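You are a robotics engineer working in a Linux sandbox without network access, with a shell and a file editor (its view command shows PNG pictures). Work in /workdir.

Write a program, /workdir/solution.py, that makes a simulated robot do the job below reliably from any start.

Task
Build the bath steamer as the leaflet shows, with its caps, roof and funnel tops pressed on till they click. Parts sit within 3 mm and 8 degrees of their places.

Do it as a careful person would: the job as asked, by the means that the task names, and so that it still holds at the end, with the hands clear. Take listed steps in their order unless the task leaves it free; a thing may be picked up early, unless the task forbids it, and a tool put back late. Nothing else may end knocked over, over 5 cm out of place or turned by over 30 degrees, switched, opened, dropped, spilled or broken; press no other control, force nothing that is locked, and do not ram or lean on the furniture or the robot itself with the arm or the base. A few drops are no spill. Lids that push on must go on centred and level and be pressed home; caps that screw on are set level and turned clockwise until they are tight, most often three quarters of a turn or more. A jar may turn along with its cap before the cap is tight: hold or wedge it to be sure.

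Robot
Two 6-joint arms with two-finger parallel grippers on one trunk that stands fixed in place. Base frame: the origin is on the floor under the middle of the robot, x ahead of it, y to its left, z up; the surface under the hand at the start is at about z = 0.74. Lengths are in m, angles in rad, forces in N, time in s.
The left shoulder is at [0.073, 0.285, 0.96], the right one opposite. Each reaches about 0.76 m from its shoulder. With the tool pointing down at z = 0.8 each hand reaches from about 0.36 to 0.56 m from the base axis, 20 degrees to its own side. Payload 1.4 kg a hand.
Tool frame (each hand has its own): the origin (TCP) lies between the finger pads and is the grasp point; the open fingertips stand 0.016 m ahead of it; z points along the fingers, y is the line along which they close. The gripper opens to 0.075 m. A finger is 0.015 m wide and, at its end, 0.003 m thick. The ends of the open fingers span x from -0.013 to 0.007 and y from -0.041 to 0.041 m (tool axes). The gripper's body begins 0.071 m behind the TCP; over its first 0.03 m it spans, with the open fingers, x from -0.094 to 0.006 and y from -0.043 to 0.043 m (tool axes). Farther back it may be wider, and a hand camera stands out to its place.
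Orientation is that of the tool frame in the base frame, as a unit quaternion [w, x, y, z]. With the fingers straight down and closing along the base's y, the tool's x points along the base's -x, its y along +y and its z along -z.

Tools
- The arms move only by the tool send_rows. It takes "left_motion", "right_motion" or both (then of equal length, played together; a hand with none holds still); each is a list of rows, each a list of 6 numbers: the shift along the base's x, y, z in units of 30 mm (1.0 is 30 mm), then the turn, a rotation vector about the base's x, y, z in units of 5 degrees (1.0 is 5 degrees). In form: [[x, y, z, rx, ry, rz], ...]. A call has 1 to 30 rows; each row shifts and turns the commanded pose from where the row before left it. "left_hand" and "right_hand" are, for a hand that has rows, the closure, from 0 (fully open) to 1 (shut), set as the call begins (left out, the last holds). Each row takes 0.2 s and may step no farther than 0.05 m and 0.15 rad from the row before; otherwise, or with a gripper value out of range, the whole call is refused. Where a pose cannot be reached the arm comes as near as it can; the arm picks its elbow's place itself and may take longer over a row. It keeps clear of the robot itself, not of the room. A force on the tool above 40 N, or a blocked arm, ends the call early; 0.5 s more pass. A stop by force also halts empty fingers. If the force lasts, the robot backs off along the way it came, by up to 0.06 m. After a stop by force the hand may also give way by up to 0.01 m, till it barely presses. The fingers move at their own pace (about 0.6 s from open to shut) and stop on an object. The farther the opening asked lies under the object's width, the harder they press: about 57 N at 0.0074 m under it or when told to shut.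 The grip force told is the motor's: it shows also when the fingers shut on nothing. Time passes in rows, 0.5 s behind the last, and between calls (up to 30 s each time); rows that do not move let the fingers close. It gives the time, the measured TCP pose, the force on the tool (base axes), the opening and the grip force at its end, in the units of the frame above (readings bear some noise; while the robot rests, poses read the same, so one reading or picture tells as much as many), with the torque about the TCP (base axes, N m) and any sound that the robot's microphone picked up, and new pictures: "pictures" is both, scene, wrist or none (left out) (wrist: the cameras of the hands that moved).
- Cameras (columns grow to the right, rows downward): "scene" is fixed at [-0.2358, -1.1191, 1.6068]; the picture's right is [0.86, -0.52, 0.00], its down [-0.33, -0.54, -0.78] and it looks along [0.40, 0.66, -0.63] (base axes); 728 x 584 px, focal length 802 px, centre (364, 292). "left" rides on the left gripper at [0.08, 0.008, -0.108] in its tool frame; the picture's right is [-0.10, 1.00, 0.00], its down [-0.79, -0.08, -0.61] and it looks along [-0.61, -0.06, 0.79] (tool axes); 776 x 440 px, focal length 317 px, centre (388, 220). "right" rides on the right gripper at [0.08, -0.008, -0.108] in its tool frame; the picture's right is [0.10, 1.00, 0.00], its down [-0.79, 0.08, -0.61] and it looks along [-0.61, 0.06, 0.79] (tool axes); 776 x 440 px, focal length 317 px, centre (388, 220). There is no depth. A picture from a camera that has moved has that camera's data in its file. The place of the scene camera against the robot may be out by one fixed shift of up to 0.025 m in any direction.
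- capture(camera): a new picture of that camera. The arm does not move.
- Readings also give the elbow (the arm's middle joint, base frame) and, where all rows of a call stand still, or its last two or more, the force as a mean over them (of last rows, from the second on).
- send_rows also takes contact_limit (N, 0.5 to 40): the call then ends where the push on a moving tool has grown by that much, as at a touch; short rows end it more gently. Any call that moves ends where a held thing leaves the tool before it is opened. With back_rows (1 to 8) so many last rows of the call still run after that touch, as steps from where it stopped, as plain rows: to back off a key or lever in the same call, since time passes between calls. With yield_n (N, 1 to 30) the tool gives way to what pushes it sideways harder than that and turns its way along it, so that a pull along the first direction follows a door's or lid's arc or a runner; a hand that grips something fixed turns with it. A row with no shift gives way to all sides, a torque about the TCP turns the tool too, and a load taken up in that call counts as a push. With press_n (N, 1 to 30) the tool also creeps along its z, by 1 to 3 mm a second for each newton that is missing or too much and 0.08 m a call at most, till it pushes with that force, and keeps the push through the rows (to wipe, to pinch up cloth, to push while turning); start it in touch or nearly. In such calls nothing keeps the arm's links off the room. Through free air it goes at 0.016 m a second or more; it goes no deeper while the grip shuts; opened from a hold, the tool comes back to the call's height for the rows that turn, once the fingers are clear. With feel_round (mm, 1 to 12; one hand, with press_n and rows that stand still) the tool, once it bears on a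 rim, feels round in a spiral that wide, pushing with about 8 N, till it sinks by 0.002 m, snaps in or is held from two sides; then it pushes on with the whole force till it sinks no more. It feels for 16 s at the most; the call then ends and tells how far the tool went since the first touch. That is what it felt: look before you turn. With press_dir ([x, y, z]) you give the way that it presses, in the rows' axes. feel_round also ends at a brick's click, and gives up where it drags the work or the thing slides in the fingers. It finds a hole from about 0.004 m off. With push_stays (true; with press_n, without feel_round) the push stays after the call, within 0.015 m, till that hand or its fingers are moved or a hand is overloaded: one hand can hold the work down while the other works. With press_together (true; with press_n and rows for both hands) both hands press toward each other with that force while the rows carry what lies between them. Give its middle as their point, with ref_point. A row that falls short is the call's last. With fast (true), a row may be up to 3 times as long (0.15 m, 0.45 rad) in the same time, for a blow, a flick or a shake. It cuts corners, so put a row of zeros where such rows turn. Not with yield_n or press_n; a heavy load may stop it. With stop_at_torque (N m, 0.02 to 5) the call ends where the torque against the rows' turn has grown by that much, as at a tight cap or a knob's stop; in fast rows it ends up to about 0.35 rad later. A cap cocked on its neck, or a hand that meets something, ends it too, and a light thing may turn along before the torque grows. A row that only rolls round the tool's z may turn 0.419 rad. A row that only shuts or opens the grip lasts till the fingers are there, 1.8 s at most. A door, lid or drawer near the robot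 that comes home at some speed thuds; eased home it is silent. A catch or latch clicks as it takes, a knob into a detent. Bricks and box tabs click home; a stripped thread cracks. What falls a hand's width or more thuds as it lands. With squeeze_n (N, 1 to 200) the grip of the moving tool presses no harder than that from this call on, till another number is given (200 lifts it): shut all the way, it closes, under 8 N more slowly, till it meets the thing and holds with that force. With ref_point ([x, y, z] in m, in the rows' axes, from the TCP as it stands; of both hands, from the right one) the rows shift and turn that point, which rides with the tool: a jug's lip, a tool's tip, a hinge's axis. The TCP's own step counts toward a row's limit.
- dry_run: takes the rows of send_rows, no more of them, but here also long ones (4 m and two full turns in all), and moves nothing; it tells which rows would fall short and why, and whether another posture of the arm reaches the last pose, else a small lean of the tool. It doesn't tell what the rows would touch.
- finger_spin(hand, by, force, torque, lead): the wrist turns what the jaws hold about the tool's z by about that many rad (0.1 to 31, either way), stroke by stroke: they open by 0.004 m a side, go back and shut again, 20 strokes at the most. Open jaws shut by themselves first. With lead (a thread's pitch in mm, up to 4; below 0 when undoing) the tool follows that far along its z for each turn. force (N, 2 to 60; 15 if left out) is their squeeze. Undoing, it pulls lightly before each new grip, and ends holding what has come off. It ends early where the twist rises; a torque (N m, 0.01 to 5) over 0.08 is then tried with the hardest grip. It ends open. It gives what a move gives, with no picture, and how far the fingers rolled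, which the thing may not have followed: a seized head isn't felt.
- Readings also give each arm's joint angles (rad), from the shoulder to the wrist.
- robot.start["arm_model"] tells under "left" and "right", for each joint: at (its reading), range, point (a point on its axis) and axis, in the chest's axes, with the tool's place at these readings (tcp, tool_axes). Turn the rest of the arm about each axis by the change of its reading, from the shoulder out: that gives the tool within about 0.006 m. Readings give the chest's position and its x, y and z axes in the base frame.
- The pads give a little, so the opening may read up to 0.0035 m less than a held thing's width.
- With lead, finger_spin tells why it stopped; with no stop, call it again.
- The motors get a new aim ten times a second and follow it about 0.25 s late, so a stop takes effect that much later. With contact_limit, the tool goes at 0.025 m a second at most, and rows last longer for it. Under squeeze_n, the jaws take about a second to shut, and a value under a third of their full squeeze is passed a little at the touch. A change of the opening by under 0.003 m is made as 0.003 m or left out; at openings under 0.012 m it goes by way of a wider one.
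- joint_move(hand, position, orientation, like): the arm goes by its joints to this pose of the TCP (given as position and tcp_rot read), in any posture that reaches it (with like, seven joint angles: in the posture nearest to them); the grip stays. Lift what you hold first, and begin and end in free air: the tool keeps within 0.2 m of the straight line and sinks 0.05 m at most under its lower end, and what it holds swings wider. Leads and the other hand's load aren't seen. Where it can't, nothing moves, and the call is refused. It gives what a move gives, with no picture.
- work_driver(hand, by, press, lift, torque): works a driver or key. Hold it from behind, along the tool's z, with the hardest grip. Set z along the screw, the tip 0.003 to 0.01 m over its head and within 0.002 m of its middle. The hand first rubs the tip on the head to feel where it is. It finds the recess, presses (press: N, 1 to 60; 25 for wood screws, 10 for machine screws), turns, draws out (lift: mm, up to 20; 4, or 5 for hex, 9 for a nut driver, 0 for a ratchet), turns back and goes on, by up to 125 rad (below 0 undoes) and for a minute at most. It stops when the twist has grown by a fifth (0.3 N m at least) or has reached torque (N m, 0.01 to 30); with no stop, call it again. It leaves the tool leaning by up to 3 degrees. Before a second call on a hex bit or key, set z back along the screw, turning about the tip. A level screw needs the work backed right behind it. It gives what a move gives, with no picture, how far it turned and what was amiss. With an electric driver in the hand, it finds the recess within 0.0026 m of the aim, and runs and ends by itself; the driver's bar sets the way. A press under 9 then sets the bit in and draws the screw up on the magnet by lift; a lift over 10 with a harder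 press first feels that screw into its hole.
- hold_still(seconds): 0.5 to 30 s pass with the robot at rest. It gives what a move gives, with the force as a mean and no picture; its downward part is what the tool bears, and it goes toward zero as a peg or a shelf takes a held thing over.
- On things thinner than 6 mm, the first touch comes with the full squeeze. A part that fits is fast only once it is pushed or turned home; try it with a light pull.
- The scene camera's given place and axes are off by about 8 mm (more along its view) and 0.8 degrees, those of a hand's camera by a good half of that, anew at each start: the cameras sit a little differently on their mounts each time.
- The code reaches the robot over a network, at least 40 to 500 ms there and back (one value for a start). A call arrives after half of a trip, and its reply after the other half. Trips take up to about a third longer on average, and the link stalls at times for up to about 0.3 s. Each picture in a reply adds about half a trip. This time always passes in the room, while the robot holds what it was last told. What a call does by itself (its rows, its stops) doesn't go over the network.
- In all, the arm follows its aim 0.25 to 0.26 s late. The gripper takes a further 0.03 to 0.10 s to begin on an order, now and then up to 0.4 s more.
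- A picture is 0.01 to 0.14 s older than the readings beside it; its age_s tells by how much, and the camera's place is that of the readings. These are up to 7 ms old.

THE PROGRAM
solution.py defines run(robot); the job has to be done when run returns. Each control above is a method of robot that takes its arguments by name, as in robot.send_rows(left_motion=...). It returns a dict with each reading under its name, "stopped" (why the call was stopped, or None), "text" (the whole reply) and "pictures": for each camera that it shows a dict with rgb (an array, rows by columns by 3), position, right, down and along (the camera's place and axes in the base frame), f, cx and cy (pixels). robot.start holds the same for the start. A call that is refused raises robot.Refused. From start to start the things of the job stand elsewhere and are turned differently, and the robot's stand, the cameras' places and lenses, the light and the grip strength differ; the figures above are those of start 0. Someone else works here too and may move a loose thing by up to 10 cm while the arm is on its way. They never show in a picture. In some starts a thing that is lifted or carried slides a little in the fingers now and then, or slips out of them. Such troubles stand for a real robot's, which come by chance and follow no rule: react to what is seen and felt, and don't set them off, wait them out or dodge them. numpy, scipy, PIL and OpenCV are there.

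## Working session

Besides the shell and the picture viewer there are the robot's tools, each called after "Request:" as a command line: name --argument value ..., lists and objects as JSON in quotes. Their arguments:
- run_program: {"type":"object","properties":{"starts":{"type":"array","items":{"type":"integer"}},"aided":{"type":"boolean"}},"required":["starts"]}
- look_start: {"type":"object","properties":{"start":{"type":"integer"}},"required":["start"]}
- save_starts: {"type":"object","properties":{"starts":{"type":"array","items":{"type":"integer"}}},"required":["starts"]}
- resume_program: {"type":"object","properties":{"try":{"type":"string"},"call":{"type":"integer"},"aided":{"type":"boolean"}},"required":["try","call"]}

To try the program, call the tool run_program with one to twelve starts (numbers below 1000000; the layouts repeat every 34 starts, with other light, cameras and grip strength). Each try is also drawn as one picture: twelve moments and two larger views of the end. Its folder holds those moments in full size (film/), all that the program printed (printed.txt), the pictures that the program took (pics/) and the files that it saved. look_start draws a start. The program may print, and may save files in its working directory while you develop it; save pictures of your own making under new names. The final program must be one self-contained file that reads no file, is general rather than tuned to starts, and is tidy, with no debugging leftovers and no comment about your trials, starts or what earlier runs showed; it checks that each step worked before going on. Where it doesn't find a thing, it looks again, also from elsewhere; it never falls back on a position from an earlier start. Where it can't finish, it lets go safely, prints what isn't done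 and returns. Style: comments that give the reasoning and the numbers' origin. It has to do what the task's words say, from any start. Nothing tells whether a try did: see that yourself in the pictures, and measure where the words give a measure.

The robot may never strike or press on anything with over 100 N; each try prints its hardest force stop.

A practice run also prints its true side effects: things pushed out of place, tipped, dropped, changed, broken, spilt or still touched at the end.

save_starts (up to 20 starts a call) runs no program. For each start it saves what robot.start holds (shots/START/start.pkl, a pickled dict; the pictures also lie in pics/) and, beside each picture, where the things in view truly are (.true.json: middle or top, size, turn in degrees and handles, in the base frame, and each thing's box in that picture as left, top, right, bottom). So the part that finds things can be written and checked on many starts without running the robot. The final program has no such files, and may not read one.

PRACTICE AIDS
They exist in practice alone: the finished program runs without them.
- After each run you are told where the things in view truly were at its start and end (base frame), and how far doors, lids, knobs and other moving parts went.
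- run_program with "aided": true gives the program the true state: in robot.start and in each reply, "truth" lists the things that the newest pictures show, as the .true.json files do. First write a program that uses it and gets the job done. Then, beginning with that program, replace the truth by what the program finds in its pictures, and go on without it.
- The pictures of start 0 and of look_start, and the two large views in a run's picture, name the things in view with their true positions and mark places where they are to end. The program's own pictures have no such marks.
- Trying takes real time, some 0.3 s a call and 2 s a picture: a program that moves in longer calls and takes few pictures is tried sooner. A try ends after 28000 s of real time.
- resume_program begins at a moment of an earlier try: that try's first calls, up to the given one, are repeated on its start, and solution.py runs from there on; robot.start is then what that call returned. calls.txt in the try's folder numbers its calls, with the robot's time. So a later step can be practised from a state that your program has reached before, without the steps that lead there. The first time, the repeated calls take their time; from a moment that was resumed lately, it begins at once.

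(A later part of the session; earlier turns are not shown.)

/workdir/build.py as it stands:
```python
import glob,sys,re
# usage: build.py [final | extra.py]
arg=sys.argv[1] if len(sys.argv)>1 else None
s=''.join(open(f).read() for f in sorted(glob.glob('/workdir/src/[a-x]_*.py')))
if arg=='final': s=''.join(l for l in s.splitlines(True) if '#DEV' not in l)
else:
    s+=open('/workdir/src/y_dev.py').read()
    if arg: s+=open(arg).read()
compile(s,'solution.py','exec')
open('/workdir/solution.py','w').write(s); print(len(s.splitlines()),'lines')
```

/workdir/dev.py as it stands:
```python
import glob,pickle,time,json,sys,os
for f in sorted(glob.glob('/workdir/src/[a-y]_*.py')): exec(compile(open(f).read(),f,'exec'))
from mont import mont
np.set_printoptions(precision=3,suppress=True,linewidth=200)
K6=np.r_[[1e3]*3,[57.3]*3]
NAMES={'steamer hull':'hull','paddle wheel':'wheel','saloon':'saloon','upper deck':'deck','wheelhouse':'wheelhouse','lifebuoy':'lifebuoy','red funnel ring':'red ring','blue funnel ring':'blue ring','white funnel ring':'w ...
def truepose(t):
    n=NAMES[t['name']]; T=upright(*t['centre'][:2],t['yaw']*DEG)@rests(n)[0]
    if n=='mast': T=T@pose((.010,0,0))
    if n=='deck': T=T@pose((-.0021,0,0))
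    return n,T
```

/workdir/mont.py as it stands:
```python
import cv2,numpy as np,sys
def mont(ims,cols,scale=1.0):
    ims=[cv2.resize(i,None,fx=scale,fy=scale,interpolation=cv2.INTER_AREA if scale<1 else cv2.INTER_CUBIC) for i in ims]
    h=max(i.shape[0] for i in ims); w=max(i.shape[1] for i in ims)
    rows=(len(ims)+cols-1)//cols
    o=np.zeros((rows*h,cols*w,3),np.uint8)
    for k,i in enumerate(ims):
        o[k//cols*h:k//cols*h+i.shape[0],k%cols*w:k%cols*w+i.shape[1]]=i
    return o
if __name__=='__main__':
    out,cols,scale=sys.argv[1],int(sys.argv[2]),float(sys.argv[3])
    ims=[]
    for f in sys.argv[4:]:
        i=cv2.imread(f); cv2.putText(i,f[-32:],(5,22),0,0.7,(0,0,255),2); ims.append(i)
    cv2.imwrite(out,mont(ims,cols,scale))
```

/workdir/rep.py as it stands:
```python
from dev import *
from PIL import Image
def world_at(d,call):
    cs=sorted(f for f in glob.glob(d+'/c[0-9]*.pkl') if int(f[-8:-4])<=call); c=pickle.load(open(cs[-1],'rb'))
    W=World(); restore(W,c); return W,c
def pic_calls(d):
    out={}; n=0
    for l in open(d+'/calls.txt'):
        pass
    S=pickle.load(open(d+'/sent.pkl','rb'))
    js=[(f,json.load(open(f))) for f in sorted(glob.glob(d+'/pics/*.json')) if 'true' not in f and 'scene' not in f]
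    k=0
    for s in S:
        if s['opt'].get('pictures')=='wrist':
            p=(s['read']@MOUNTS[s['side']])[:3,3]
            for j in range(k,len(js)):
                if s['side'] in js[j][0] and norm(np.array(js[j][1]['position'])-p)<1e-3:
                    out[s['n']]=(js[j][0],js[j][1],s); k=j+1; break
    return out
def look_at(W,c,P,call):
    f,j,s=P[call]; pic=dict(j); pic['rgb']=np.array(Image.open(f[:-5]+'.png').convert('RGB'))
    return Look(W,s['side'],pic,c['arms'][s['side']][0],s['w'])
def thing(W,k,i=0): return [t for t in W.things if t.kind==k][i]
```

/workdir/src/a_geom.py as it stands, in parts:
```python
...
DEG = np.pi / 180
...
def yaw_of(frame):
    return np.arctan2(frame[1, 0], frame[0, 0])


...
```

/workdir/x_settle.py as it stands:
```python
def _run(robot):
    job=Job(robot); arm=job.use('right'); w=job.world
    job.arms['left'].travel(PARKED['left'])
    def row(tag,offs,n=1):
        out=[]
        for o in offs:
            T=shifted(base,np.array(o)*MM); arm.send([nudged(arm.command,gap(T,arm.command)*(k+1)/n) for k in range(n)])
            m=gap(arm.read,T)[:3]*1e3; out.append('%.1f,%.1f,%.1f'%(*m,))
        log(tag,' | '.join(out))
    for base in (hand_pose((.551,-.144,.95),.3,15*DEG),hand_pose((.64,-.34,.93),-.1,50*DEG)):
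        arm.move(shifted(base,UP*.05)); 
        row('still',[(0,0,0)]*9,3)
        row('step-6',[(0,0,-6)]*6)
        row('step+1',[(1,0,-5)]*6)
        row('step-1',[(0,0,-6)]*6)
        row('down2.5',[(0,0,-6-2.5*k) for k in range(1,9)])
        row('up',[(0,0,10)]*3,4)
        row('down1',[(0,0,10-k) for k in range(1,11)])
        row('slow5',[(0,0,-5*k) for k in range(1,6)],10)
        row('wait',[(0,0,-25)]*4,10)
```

Request:
run_program --starts '[33]' --aided true

```text
start 33: the program crashed; ended at 9 s after 3 calls; force stops 0; side effects: none; picture: runs/021_start33/film.png
truly, at the start (base frame, m): steamer hull middle [0.553, -0.208, 0.806], turned -90.0 degrees; paddle wheel middle [0.504, 0.051, 0.766], turned 172.0 degrees; saloon middle [0.623, 0.293, 0.755], turned -132.0 degrees; upper deck middle [0.397, 0.001, 0.753], turned 77.0 degrees; wheelhouse middle [0.375, -0.428, 0.757], turned -15.0 degrees; lifebuoy middle [0.5, -0.428, 0.745], turned 2.0 degrees; red funnel ring middle [0.415, -0.153, 0.748], turned -38.0 degrees; blue funnel ring middle [0.463, -0.575, 0.748], turned -22.0 degrees; white funnel ring middle [0.705, -0.353, 0.748], turned -107.0 degrees; white funnel ring middle [0.377, -0.305, 0.748], turned -110.0 degrees; blue funnel ring middle [0.452, -0.355, 0.748], turned -6.0 degrees; red funnel ring middle [0.561, -0.428, 0.748], turned 23.0 degrees; toy captain middle [0.441, -0.228, 0.763], turned -153.0 degrees; toy sailor middle [0.473, -0.18, 0.763], turned -13.0 degrees; mast middle [0.585, -0.497, 0.788], turned -20.0 degrees; bearing cap middle [0.666, -0.058, 0.746], turned 51.0 degrees
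truly, at the end (base frame, m): steamer hull middle [0.553, -0.208, 0.806], turned -90.0 degrees; paddle wheel middle [0.504, 0.051, 0.766], turned 172.0 degrees; saloon middle [0.623, 0.293, 0.755], turned -132.0 degrees; upper deck middle [0.397, 0.001, 0.753], turned 77.0 degrees; wheelhouse middle [0.375, -0.428, 0.757], turned -15.0 degrees; lifebuoy middle [0.5, -0.428, 0.745], turned 2.0 degrees; red funnel ring middle [0.415, -0.153, 0.748], turned -38.0 degrees; blue funnel ring middle [0.463, -0.575, 0.748], turned -22.0 degrees; white funnel ring middle [0.705, -0.353, 0.748], turned -107.0 degrees; white funnel ring middle [0.377, -0.305, 0.748], turned -110.0 degrees; blue funnel ring middle [0.452, -0.355, 0.748], turned -6.0 degrees; red funnel ring middle [0.561, -0.428, 0.748], turned 23.0 degrees; toy captain middle [0.441, -0.228, 0.763], turned -153.0 degrees; toy sailor middle [0.473, -0.18, 0.763], turned -13.0 degrees; mast middle [0.585, -0.497, 0.788], turned -20.0 degrees; bearing cap middle [0.666, -0.058, 0.746], turned 51.0 degrees
Traceback (most recent call last):
  File "solution.py", line 1918, in run
    try: _run(Counted(robot))
         ~~~~^^^^^^^^^^^^^^^^
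  File "solution.py", line 1933, in _run
    row('still',[(0,0,0)]*9,3)
    ~~~^^^^^^^^^^^^^^^^^^^^^^^
  File "solution.py", line 1928, in row
    T=shifted(base,np.array(o)*MM); arm.send([nudged(arm.command,gap(T,arm.command)*(k+1)/n) for k in range(n)])
                                    ~~~~~~~~^^^^^^^^^^^^^^^^^^^^^^^^^^^^^^^^^^^^^^^^^^^^^^^^^^^^^^^^^^^^^^^^^^^^
  File "solution.py", line 1359, in send
    raise Trouble(f"the {self.side} arm stopped: {stopped or 'out of reach'}")
<run_path>.Trouble: the right arm stopped: out of reach
```

```bash
cd /workdir && cat runs/021_start33/log.txt
```

```text
  ! 3 an: row 1 (row 1: joint 4 at its end (1 is at the shoulder); short by 0.008 m and 0.0 rad)
real 4.44 cpu 0.78 calls 3
```

```bash
cd /workdir && sed -i 's/(.551,-.144,.95),.3,15\*DEG/(.551,-.144,.925),.3,22*DEG/; s/arm.move(shifted(base,UP\*.05))/arm.travel(shifted(base,UP*.03))/' x_settle.py && python3 build.py x_settle.py
```

```text
1941 lines
```

Request:
run_program --starts '[33]' --aided true

```text
start 33: the program ran to its end; ended at 154 s after 117 calls; force stops 0; side effects: none; picture: runs/022_start33/film.png
truly, at the start (base frame, m): steamer hull middle [0.553, -0.208, 0.806], turned -90.0 degrees; paddle wheel middle [0.504, 0.051, 0.766], turned 172.0 degrees; saloon middle [0.623, 0.293, 0.755], turned -132.0 degrees; upper deck middle [0.397, 0.001, 0.753], turned 77.0 degrees; wheelhouse middle [0.375, -0.428, 0.757], turned -15.0 degrees; lifebuoy middle [0.5, -0.428, 0.745], turned 2.0 degrees; red funnel ring middle [0.415, -0.153, 0.748], turned -38.0 degrees; blue funnel ring middle [0.463, -0.575, 0.748], turned -22.0 degrees; white funnel ring middle [0.705, -0.353, 0.748], turned -107.0 degrees; white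 funnel ring middle [0.377, -0.305, 0.748], turned -110.0 degrees; blue funnel ring middle [0.452, -0.355, 0.748], turned -6.0 degrees; red funnel ring middle [0.561, -0.428, 0.748], turned 23.0 degrees; toy captain middle [0.441, -0.228, 0.763], turned -153.0 degrees; toy sailor middle [0.473, -0.18, 0.763], turned -13.0 degrees; mast middle [0.585, -0.497, 0.788], turned -20.0 degrees; bearing cap middle [0.666, -0.058, 0.746], turned 51.0 degrees
truly, at the end (base frame, m): steamer hull middle [0.553, -0.208, 0.806], turned -90.0 degrees; paddle wheel middle [0.504, 0.051, 0.766], turned 172.0 degrees; saloon middle [0.623, 0.293, 0.755], turned -132.0 degrees; upper deck middle [0.397, 0.001, 0.753], turned 77.0 degrees; wheelhouse middle [0.375, -0.428, 0.757], turned -15.0 degrees; lifebuoy middle [0.5, -0.428, 0.745], turned 2.0 degrees; red funnel ring middle [0.415, -0.153, 0.748], turned -38.0 degrees; blue funnel ring middle [0.463, -0.575, 0.748], turned -22.0 degrees; white funnel ring middle [0.705, -0.353, 0.748], turned -107.0 degrees; white funnel ring middle [0.377, -0.305, 0.748], turned -110.0 degrees; blue funnel ring middle [0.452, -0.355, 0.748], turned -6.0 degrees; red funnel ring middle [0.561, -0.428, 0.748], turned 23.0 degrees; toy captain middle [0.441, -0.228, 0.763], turned -153.0 degrees; toy sailor middle [0.473, -0.18, 0.763], turned -13.0 degrees; mast middle [0.585, -0.497, 0.788], turned -20.0 degrees; bearing cap middle [0.666, -0.058, 0.746], turned 51.0 degrees
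```

```bash
cd /workdir && cat runs/022_start33/log.txt
```

```text
still -2.0,0.4,-2.5 | -2.1,0.4,-2.5 | -2.1,0.4,-2.4 | -2.1,0.4,-2.4 | -2.2,0.4,-2.4 | -2.2,0.4,-2.3 | -2.2,0.4,-2.2 | -2.2,0.4,-2.2 | -2.2,0.4,-2.1
step-6 -1.0,0.9,-1.2 | -1.5,0.8,-2.1 | -1.5,0.8,-2.1 | -1.5,0.8,-2.0 | -1.5,0.8,-2.0 | -1.6,0.8,-2.0
step+1 0.4,1.5,0.8 | -0.2,1.0,0.0 | -0.2,1.0,0.0 | -0.3,1.0,0.0 | -0.3,0.9,-0.1 | -0.3,0.9,-0.1
step-1 -1.0,0.3,-2.0 | -1.0,0.3,-2.0 | -1.0,0.3,-2.0 | -1.0,0.3,-2.0 | -1.0,0.3,-1.9 | -1.1,0.3,-1.9
down2.5 -0.7,1.0,-1.4 | -0.8,0.4,-1.5 | -0.3,0.0,-0.5 | -0.8,-0.2,-1.7 | -0.7,-0.1,-1.7 | -0.6,0.1,-1.7 | -0.2,0.4,-1.3 | -1.0,0.4,-1.3
up 1.7,-0.3,2.3 | 1.8,-0.3,2.4 | 1.8,-0.3,2.4
down1 0.7,-0.2,1.2 | 0.4,0.2,1.8 | -0.3,-0.9,-1.2 | -1.1,-0.4,-2.7 | -1.1,0.1,-1.4 | -1.0,0.1,-1.0 | -1.9,0.3,-1.4 | -1.1,0.2,-1.0 | -1.1,0.7,-0.3 | -1.2,1.0,-0.4
slow5 -1.3,0.5,-1.5 | -1.3,0.5,-1.0 | -0.8,0.6,-0.5 | -0.9,0.6,0.0 | -0.6,0.8,-0.6
wait -0.5,0.7,-0.5 | -0.4,0.7,-0.4 | -0.4,0.7,-0.4 | -0.3,0.7,-0.4
poor route 59 1.11 10
still -2.0,-0.1,0.8 | -2.1,-0.2,0.5 | -2.2,-0.2,0.4 | -2.2,-0.2,0.3 | -2.1,-0.4,0.1 | -2.1,-0.4,0.0 | -2.2,-0.4,-0.1 | -2.2,-0.4,-0.2 | -2.2,-0.4,-0.3
step-6 -0.8,0.2,1.9 | -0.8,0.2,1.8 | -0.8,0.2,1.7 | -0.9,0.2,1.7 | -0.9,0.3,1.6 | -0.9,0.3,1.5
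step+1 -1.3,0.7,1.2 | -1.3,0.7,1.3 | -1.0,0.7,1.1 | -1.0,0.7,1.1 | -0.9,0.7,1.1 | -0.9,0.7,1.1
step-1 -0.2,0.9,1.3 | -0.3,0.9,1.2 | -0.3,0.9,1.1 | -0.3,0.9,1.1 | -0.4,0.9,1.0 | -0.4,0.9,0.9
down2.5 -0.8,1.3,0.5 | -0.7,1.8,1.0 | -0.6,1.4,1.7 | 0.0,0.3,1.8 | -0.2,0.5,2.3 | -1.0,0.4,1.7 | -0.6,1.2,2.6 | 0.2,1.4,1.8
up 0.1,1.0,-0.7 | 0.2,0.9,-0.5 | 0.2,0.9,-0.3
down1 0.3,1.5,0.6 | -1.0,0.7,-0.1 | -1.3,0.6,-0.2 | -1.2,1.0,0.5 | -1.3,1.0,1.3 | -1.0,1.2,1.4 | -0.6,2.0,1.9 | -0.5,1.5,2.4 | -1.2,1.1,-0.2 | -1.3,0.3,0.6
slow5 -0.8,-0.2,1.2 | -1.3,-0.5,0.4 | -0.5,0.9,0.3 | -1.3,0.9,0.7 | -0.3,-0.2,1.5
wait -0.4,-0.3,1.3 | -0.5,-0.3,1.1 | -0.5,-0.3,1.0 | -0.5,-0.1,0.8
real 84.82 cpu 1.24 calls 117
```

```bash
cd /workdir && sed -n '/^mast/,/^lifebuoy/p' runs/020_start5/log.txt | cut -c1-130; python3 - <<'EOF'
from rep import *
for d in ('runs/020_start5','runs/020_start23'):
  for f in sorted(glob.glob(d+'/c0*.pkl'))[::3]+sorted(glob.glob(d+'/c0*.pkl'))[-1:]:
    W,c=world_at(d,int(f[-8:-4])); m=thing(W,'mast'); print(f[-8:-4],None if m.frame is None else round(yaw_of(m.frame)/DEG),end='; ')
  print(round(yaw_of(W.hull.frame)/DEG))
EOF
cd runs/020_start5; python3 ../../mont.py /tmp/m.jpg 2 0.5 $(ls l04[2-4]*.jpg | tail -6)
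```

```text
mast right 1.06 True call 429 [0, 0]
  look 430 mast:0.43
  look 431 mast:0.44
  at [ 0.3 -0.5  0.5 -0.3 -0.2  0. ] [-0.1 -0.1  0.6]
  width 5.30 6.40 [3.1 0.2 3.5]
  hold 0.41 [ 0.5 -0.1  0.1 -0.3 -0.3 -0.8]
  look 437 mast:0.41
  hold 0.35 [ 0.5 -0.1  0.  -0.3 -0.3 -0.3]
  look 438 mast:0.35
  h 10.10 [-0.  -0.7  0.5] [0.4 0.5 0.6]
  h 7.60 [-0.3 -0.3  0.4] [-0.6 -0.8  0.5]
  h 5.10 [ 0.4 -0.6  0.7] [-0.3  0.3  0.8]
  h 2.10 [ 0.6 -0.3  0.7] [ 0.2 -1.   1.1]
  h -3.00 [ 0.8 -0.4  1.8] [-0.6  0.9  4.6]
  look 449 mast:0.40
  sits [-0.   0.1  0.   0.   0.   0.1] 0
lifebuoy right 2.68 True call 449 [8, 8]
0019 6; 0051 6; 0122 6; 0177 6; 0251 6; 0317 6; 0385 6; 0449 150; 0494 150; 0494 150; 150
0019 -106; 0084 -106; 0110 -106; 0177 -106; 0241 -106; 0319 -106; 0386 -106; 0424 None; 0471 -97; 0510 -94; -87
```

View /tmp/m.jpg

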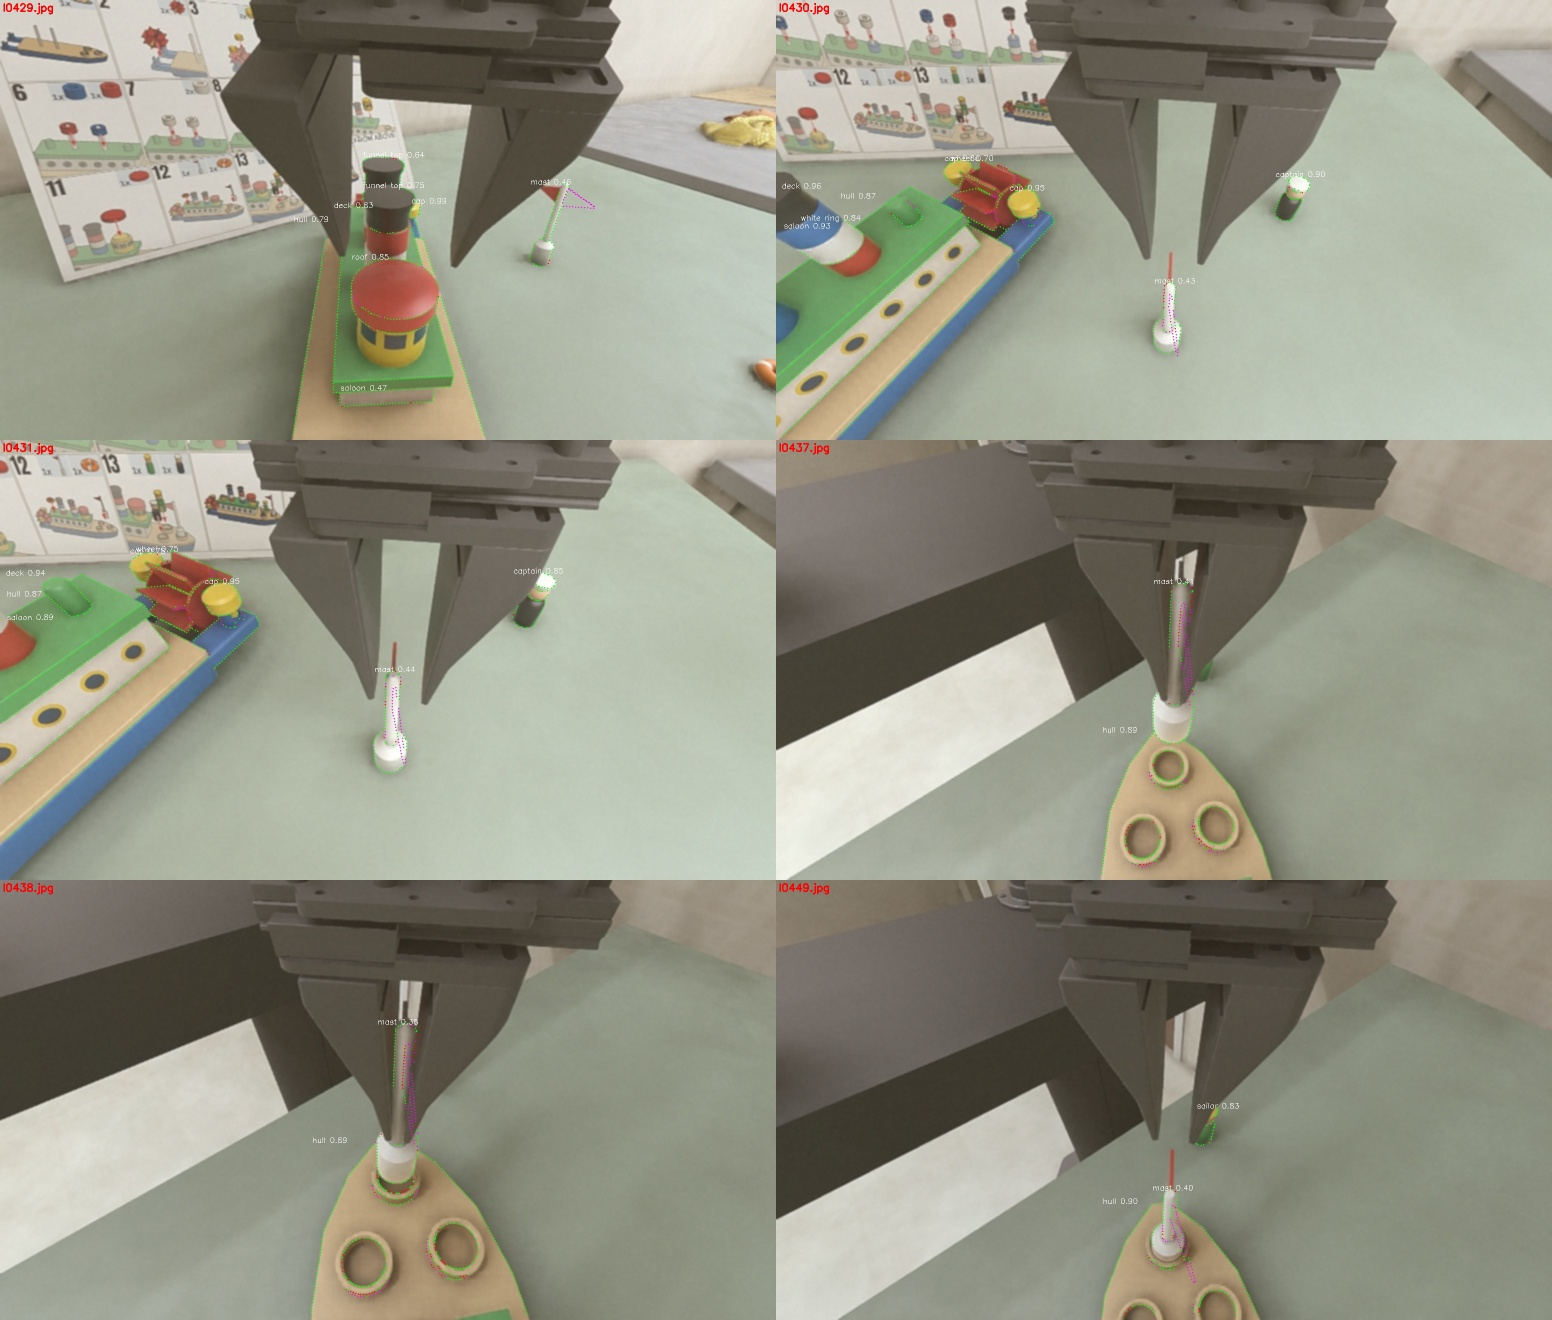

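```bash
cd /workdir && grep -h "^  look" runs/019*/log.txt runs/020*/log.txt | sed 's/^  look [0-9]* //' | grep -oE "[a-z ]+:[0-9.]+" | sed 's/^ //' | awk -F: '{n[$1]++; if($2<0.45) a[$1]++; if($2<0.3) b[$1]++} END{for(k in n) print k,n[k],a[k]+0,b[k]+0}'; grep -E "^  look.*hull" runs/019*/log.txt runs/020*/log.txt | cut -c6-70; grep -h "^  hold" runs/019*/log.txt runs/020*/log.txt | awk '{n++; if($2<0.5)a++} END{print n,a}'; for d in runs/020*; do awk '/ (True|False) call/{k=$1" "$2} /^  hold/{if($2<0.5) printf "%s:%s ",k,$2}' $d/log.txt; done; echo; grep -h -B3 -A1 snap runs/020_start33/log.txt | tail -12
```

```text
red ring 1 1 1
lifebuoy 53 4 2
cap 13 13 13
wheel 51 21 9
blue ring 8 3 2
saloon 69 31 11
funnel top 27 3 1
hull 66 26 6
white ring 54 30 10
deck 1 1 1
sailor 1 0 0
mast 81 35 8
roof 1 0 0
wheelhouse 2 1 1
captain 14 1 0
019_start1/log.txt:  look 66 hull:0.36
019_start1/log.txt:  look 92 hull:0.51
019_start1/log.txt:  look 220 hull:0.54
019_start4/log.txt:  look 93 hull:0.55
019_start6/log.txt:  look 97 hull:0.49
019_start7/log.txt:  look 85 hull:0.44 wheel:0.52
019_start7/log.txt:  look 86 hull:0.40 wheel:0.46 white ring:0.54
019_start7/log.txt:  look 92 saloon:0.07 hull:0.47 wheel:0.50
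019_start7/log.txt:  look 99 hull:0.48
019_start8/log.txt:  look 20 hull:0.15
019_start8/log.txt:  look 21 hull:0.18
020_start10/log.txt:  look 39 hull:0.36
020_start10/log.txt:  look 40 hull:0.38
020_start10/log.txt:  look 45 hull:0.27
020_start10/log.txt:  look 46 hull:0.25
020_start23/log.txt:  look 61 hull:0.54
020_start23/log.txt:  look 68 hull:0.52
020_start23/log.txt:  look 69 hull:0.38 saloon:0.40
020_start23/log.txt:  look 84 hull:0.36 saloon:0.45
020_start23/log.txt:  look 85 hull:0.55
020_start23/log.txt:  look 86 hull:0.43
020_start23/log.txt:  look 93 hull:0.53 saloon:0.21
020_start23/log.txt:  look 112 hull:0.54 saloon:0.43
020_start23/log.txt:  look 133 hull:0.45 mast:0.43
020_start23/log.txt:  look 135 hull:0.54 saloon:0.00
020_start23/log.txt:  look 153 hull:0.48 mast:0.53
020_start23/log.txt:  look 163 hull:0.51
020_start23/log.txt:  look 177 hull:0.43
020_start23/log.txt:  look 208 white ring:0.32 hull:0.44
020_start23/log.txt:  look 221 hull:0.40 white ring:0.49
020_start23/log.txt:  look 229 white ring:0.29 hull:0.51
020_start23/log.txt:  look 241 hull:0.49 white ring:0.48
020_start23/log.txt:  look 250 hull:0.35 white ring:0.45
020_start26/log.txt:  look 57 hull:0.41
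020_start26/log.txt:  look 58 hull:0.43
020_start26/log.txt:  look 64 hull:0.52
020_start26/log.txt:  look 83 hull:0.52
020_start26/log.txt:  look 222 hull:0.51 white ring:0.00
020_start26/log.txt:  look 242 hull:0.44 saloon:0.53
020_start26/log.txt:  look 274 white ring:0.10 hull:0.39 white ri
020_start26/log.txt:  look 286 hull:0.36 white ring:0.54 white ri
020_start29/log.txt:  look 56 hull:0.51 mast:0.26 lifebuoy:0.52
020_start29/log.txt:  look 60 hull:0.46
020_start29/log.txt:  look 61 hull:0.30 wheel:0.52
020_start29/log.txt:  look 68 hull:0.52
020_start29/log.txt:  look 91 hull:0.54 wheel:0.20
020_start29/log.txt:  look 116 hull:0.52 wheel:0.50
020_start29/log.txt:  look 117 hull:0.29 wheel:0.48 white ring:0.
020_start29/log.txt:  look 164 hull:0.47 saloon:0.42 mast:0.10 bl
020_start29/log.txt:  look 171 hull:0.55 wheel:0.26
020_start29/log.txt:  look 277 white ring:0.11 hull:0.55
020_start29/log.txt:  look 288 hull:0.50 white ring:0.41 white ri
020_start33/log.txt:  look 46 hull:0.46 wheel:0.41
020_start33/log.txt:  look 54 hull:0.45 wheel:0.46
020_start33/log.txt:  look 117 hull:0.52 saloon:0.51
020_start33/log.txt:  look 126 hull:0.51
020_start33/log.txt:  look 134 hull:0.51
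020_start33/log.txt:  look 197 hull:0.22 deck:0.28 saloon:0.03 wh
020_start33/log.txt:  look 198 hull:0.48
020_start33/log.txt:  look 205 hull:0.47
020_start33/log.txt:  look 300 hull:0.52
020_start33/log.txt:  look 503 hull:0.54
020_start8/log.txt:  look 83 hull:0.38
020_start8/log.txt:  look 84 hull:0.33
020_start8/log.txt:  look 90 hull:0.54
020_start8/log.txt:  look 111 hull:0.48
466 39
wheel left:0.49 wheel left:0.46 wheel left:0.45 wheel left:0.45 wheel left:0.46 saloon left:0.40 saloon left:0.49 white ring:0.35 white ring:0.32 white ring:0.24 white ring:0.29 mast right:0.12 mast right:0.23 lifebuoy right:0.00 white ring:0.32 white ring:0.48 white ring:0.13 white ring:0.10 white ring:0.34 white ring:0.45 white ring:0.14 white ring:0.11 mast right:0.49 mast right:0.43 captain right:0.47 white ring:0.16 white ring:0.16 captain right:0.47 wheel right:0.49 mast right:0.41 mast right:0.35 white ring:0.37 captain right:0.44 
--
  p -8.00 [0.2 0.3 7.6] [-4.3 -1.   7.5] [ 0.1  0.  -0. ]
  p -10.00 [0.1 0.8 9. ] [-5.3 -1.  10. ] [ 0.1  0.1 -0. ]
  p -12.00 [ 0.1  1.  10.7] [ 0.7 -0.3 15.1] [-0.  -0.3  0.1]
  ! 384 {'heard': 'snap'}
  p -14.00 [-0.4  0.3 11.2] [-0.2 -0.5 16.8] [-0.  -0.3  0.1]
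--
  p -14.00 [ 1.5  2.  12.9] [-2.6 -2.6 13. ] [ 0.5 -0.6  0.2]
  p -16.00 [ 1.5  1.9 14.7] [-2.3 -2.1 12.8] [ 0.5 -0.7  0.4]
  p -18.00 [ 1.8  1.8 15.7] [-5.6 -2.1 16. ] [ 0.7 -0.5  0.3]
  ! 435 {'heard': 'snap'}
  p -20.00 [ 1.2  1.8 16.9] [-6.1 -2.5 16. ] [ 0.7 -0.5  0.2]
```

```bash
cd /workdir && grep -E "look.*(mast:0.12|lifebuoy:0.00)" runs/020_start23/log.txt; a=$(grep -E "look.*mast:0.12" runs/020_start23/log.txt | awk '{print $2}'|head -1); b=$(grep -E "look.*lifebuoy:0.00" runs/020_start23/log.txt | awk '{print $2}'|head -1); python3 mont.py /tmp/m.jpg 2 0.5 runs/020_start33/l0197.jpg runs/020_start26/l0274.jpg runs/020_start23/l0250.jpg runs/020_start29/l0117.jpg runs/020_start23/l0$a.jpg runs/020_start23/l0$b.jpg
```

```text
  look 436 mast:0.12[ WARN:0@0.048] global loadsave.cpp:275 findDecoder imread_('runs/020_start23/l0.jpg'): can't open/read file: check file path/integrity
Traceback (most recent call last):
  File "/workdir/mont.py", line 15, in <module>
    cv2.imwrite(out,mont(ims,cols,scale))
                    ~~~~^^^^^^^^^^^^^^^^
  File "/workdir/mont.py", line 3, in mont
    ims=[cv2.resize(i,None,fx=scale,fy=scale,interpolation=cv2.INTER_AREA if scale<1 else cv2.INTER_CUBIC) for i in ims]
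         ~~~~~~~~~~^^^^^^^^^^^^^^^^^^^^^^^^^^^^^^^^^^^^^^^^^^^^^^^^^^^^^^^^^^^^^^^^^^^^^^^^^^^^^^^^^^^^^^^
cv2.error: OpenCV(4.12.0) /io/opencv/modules/imgproc/src/resize.cpp:4208: error: (-215:Assertion failed) !ssize.empty() in function 'resize'
```

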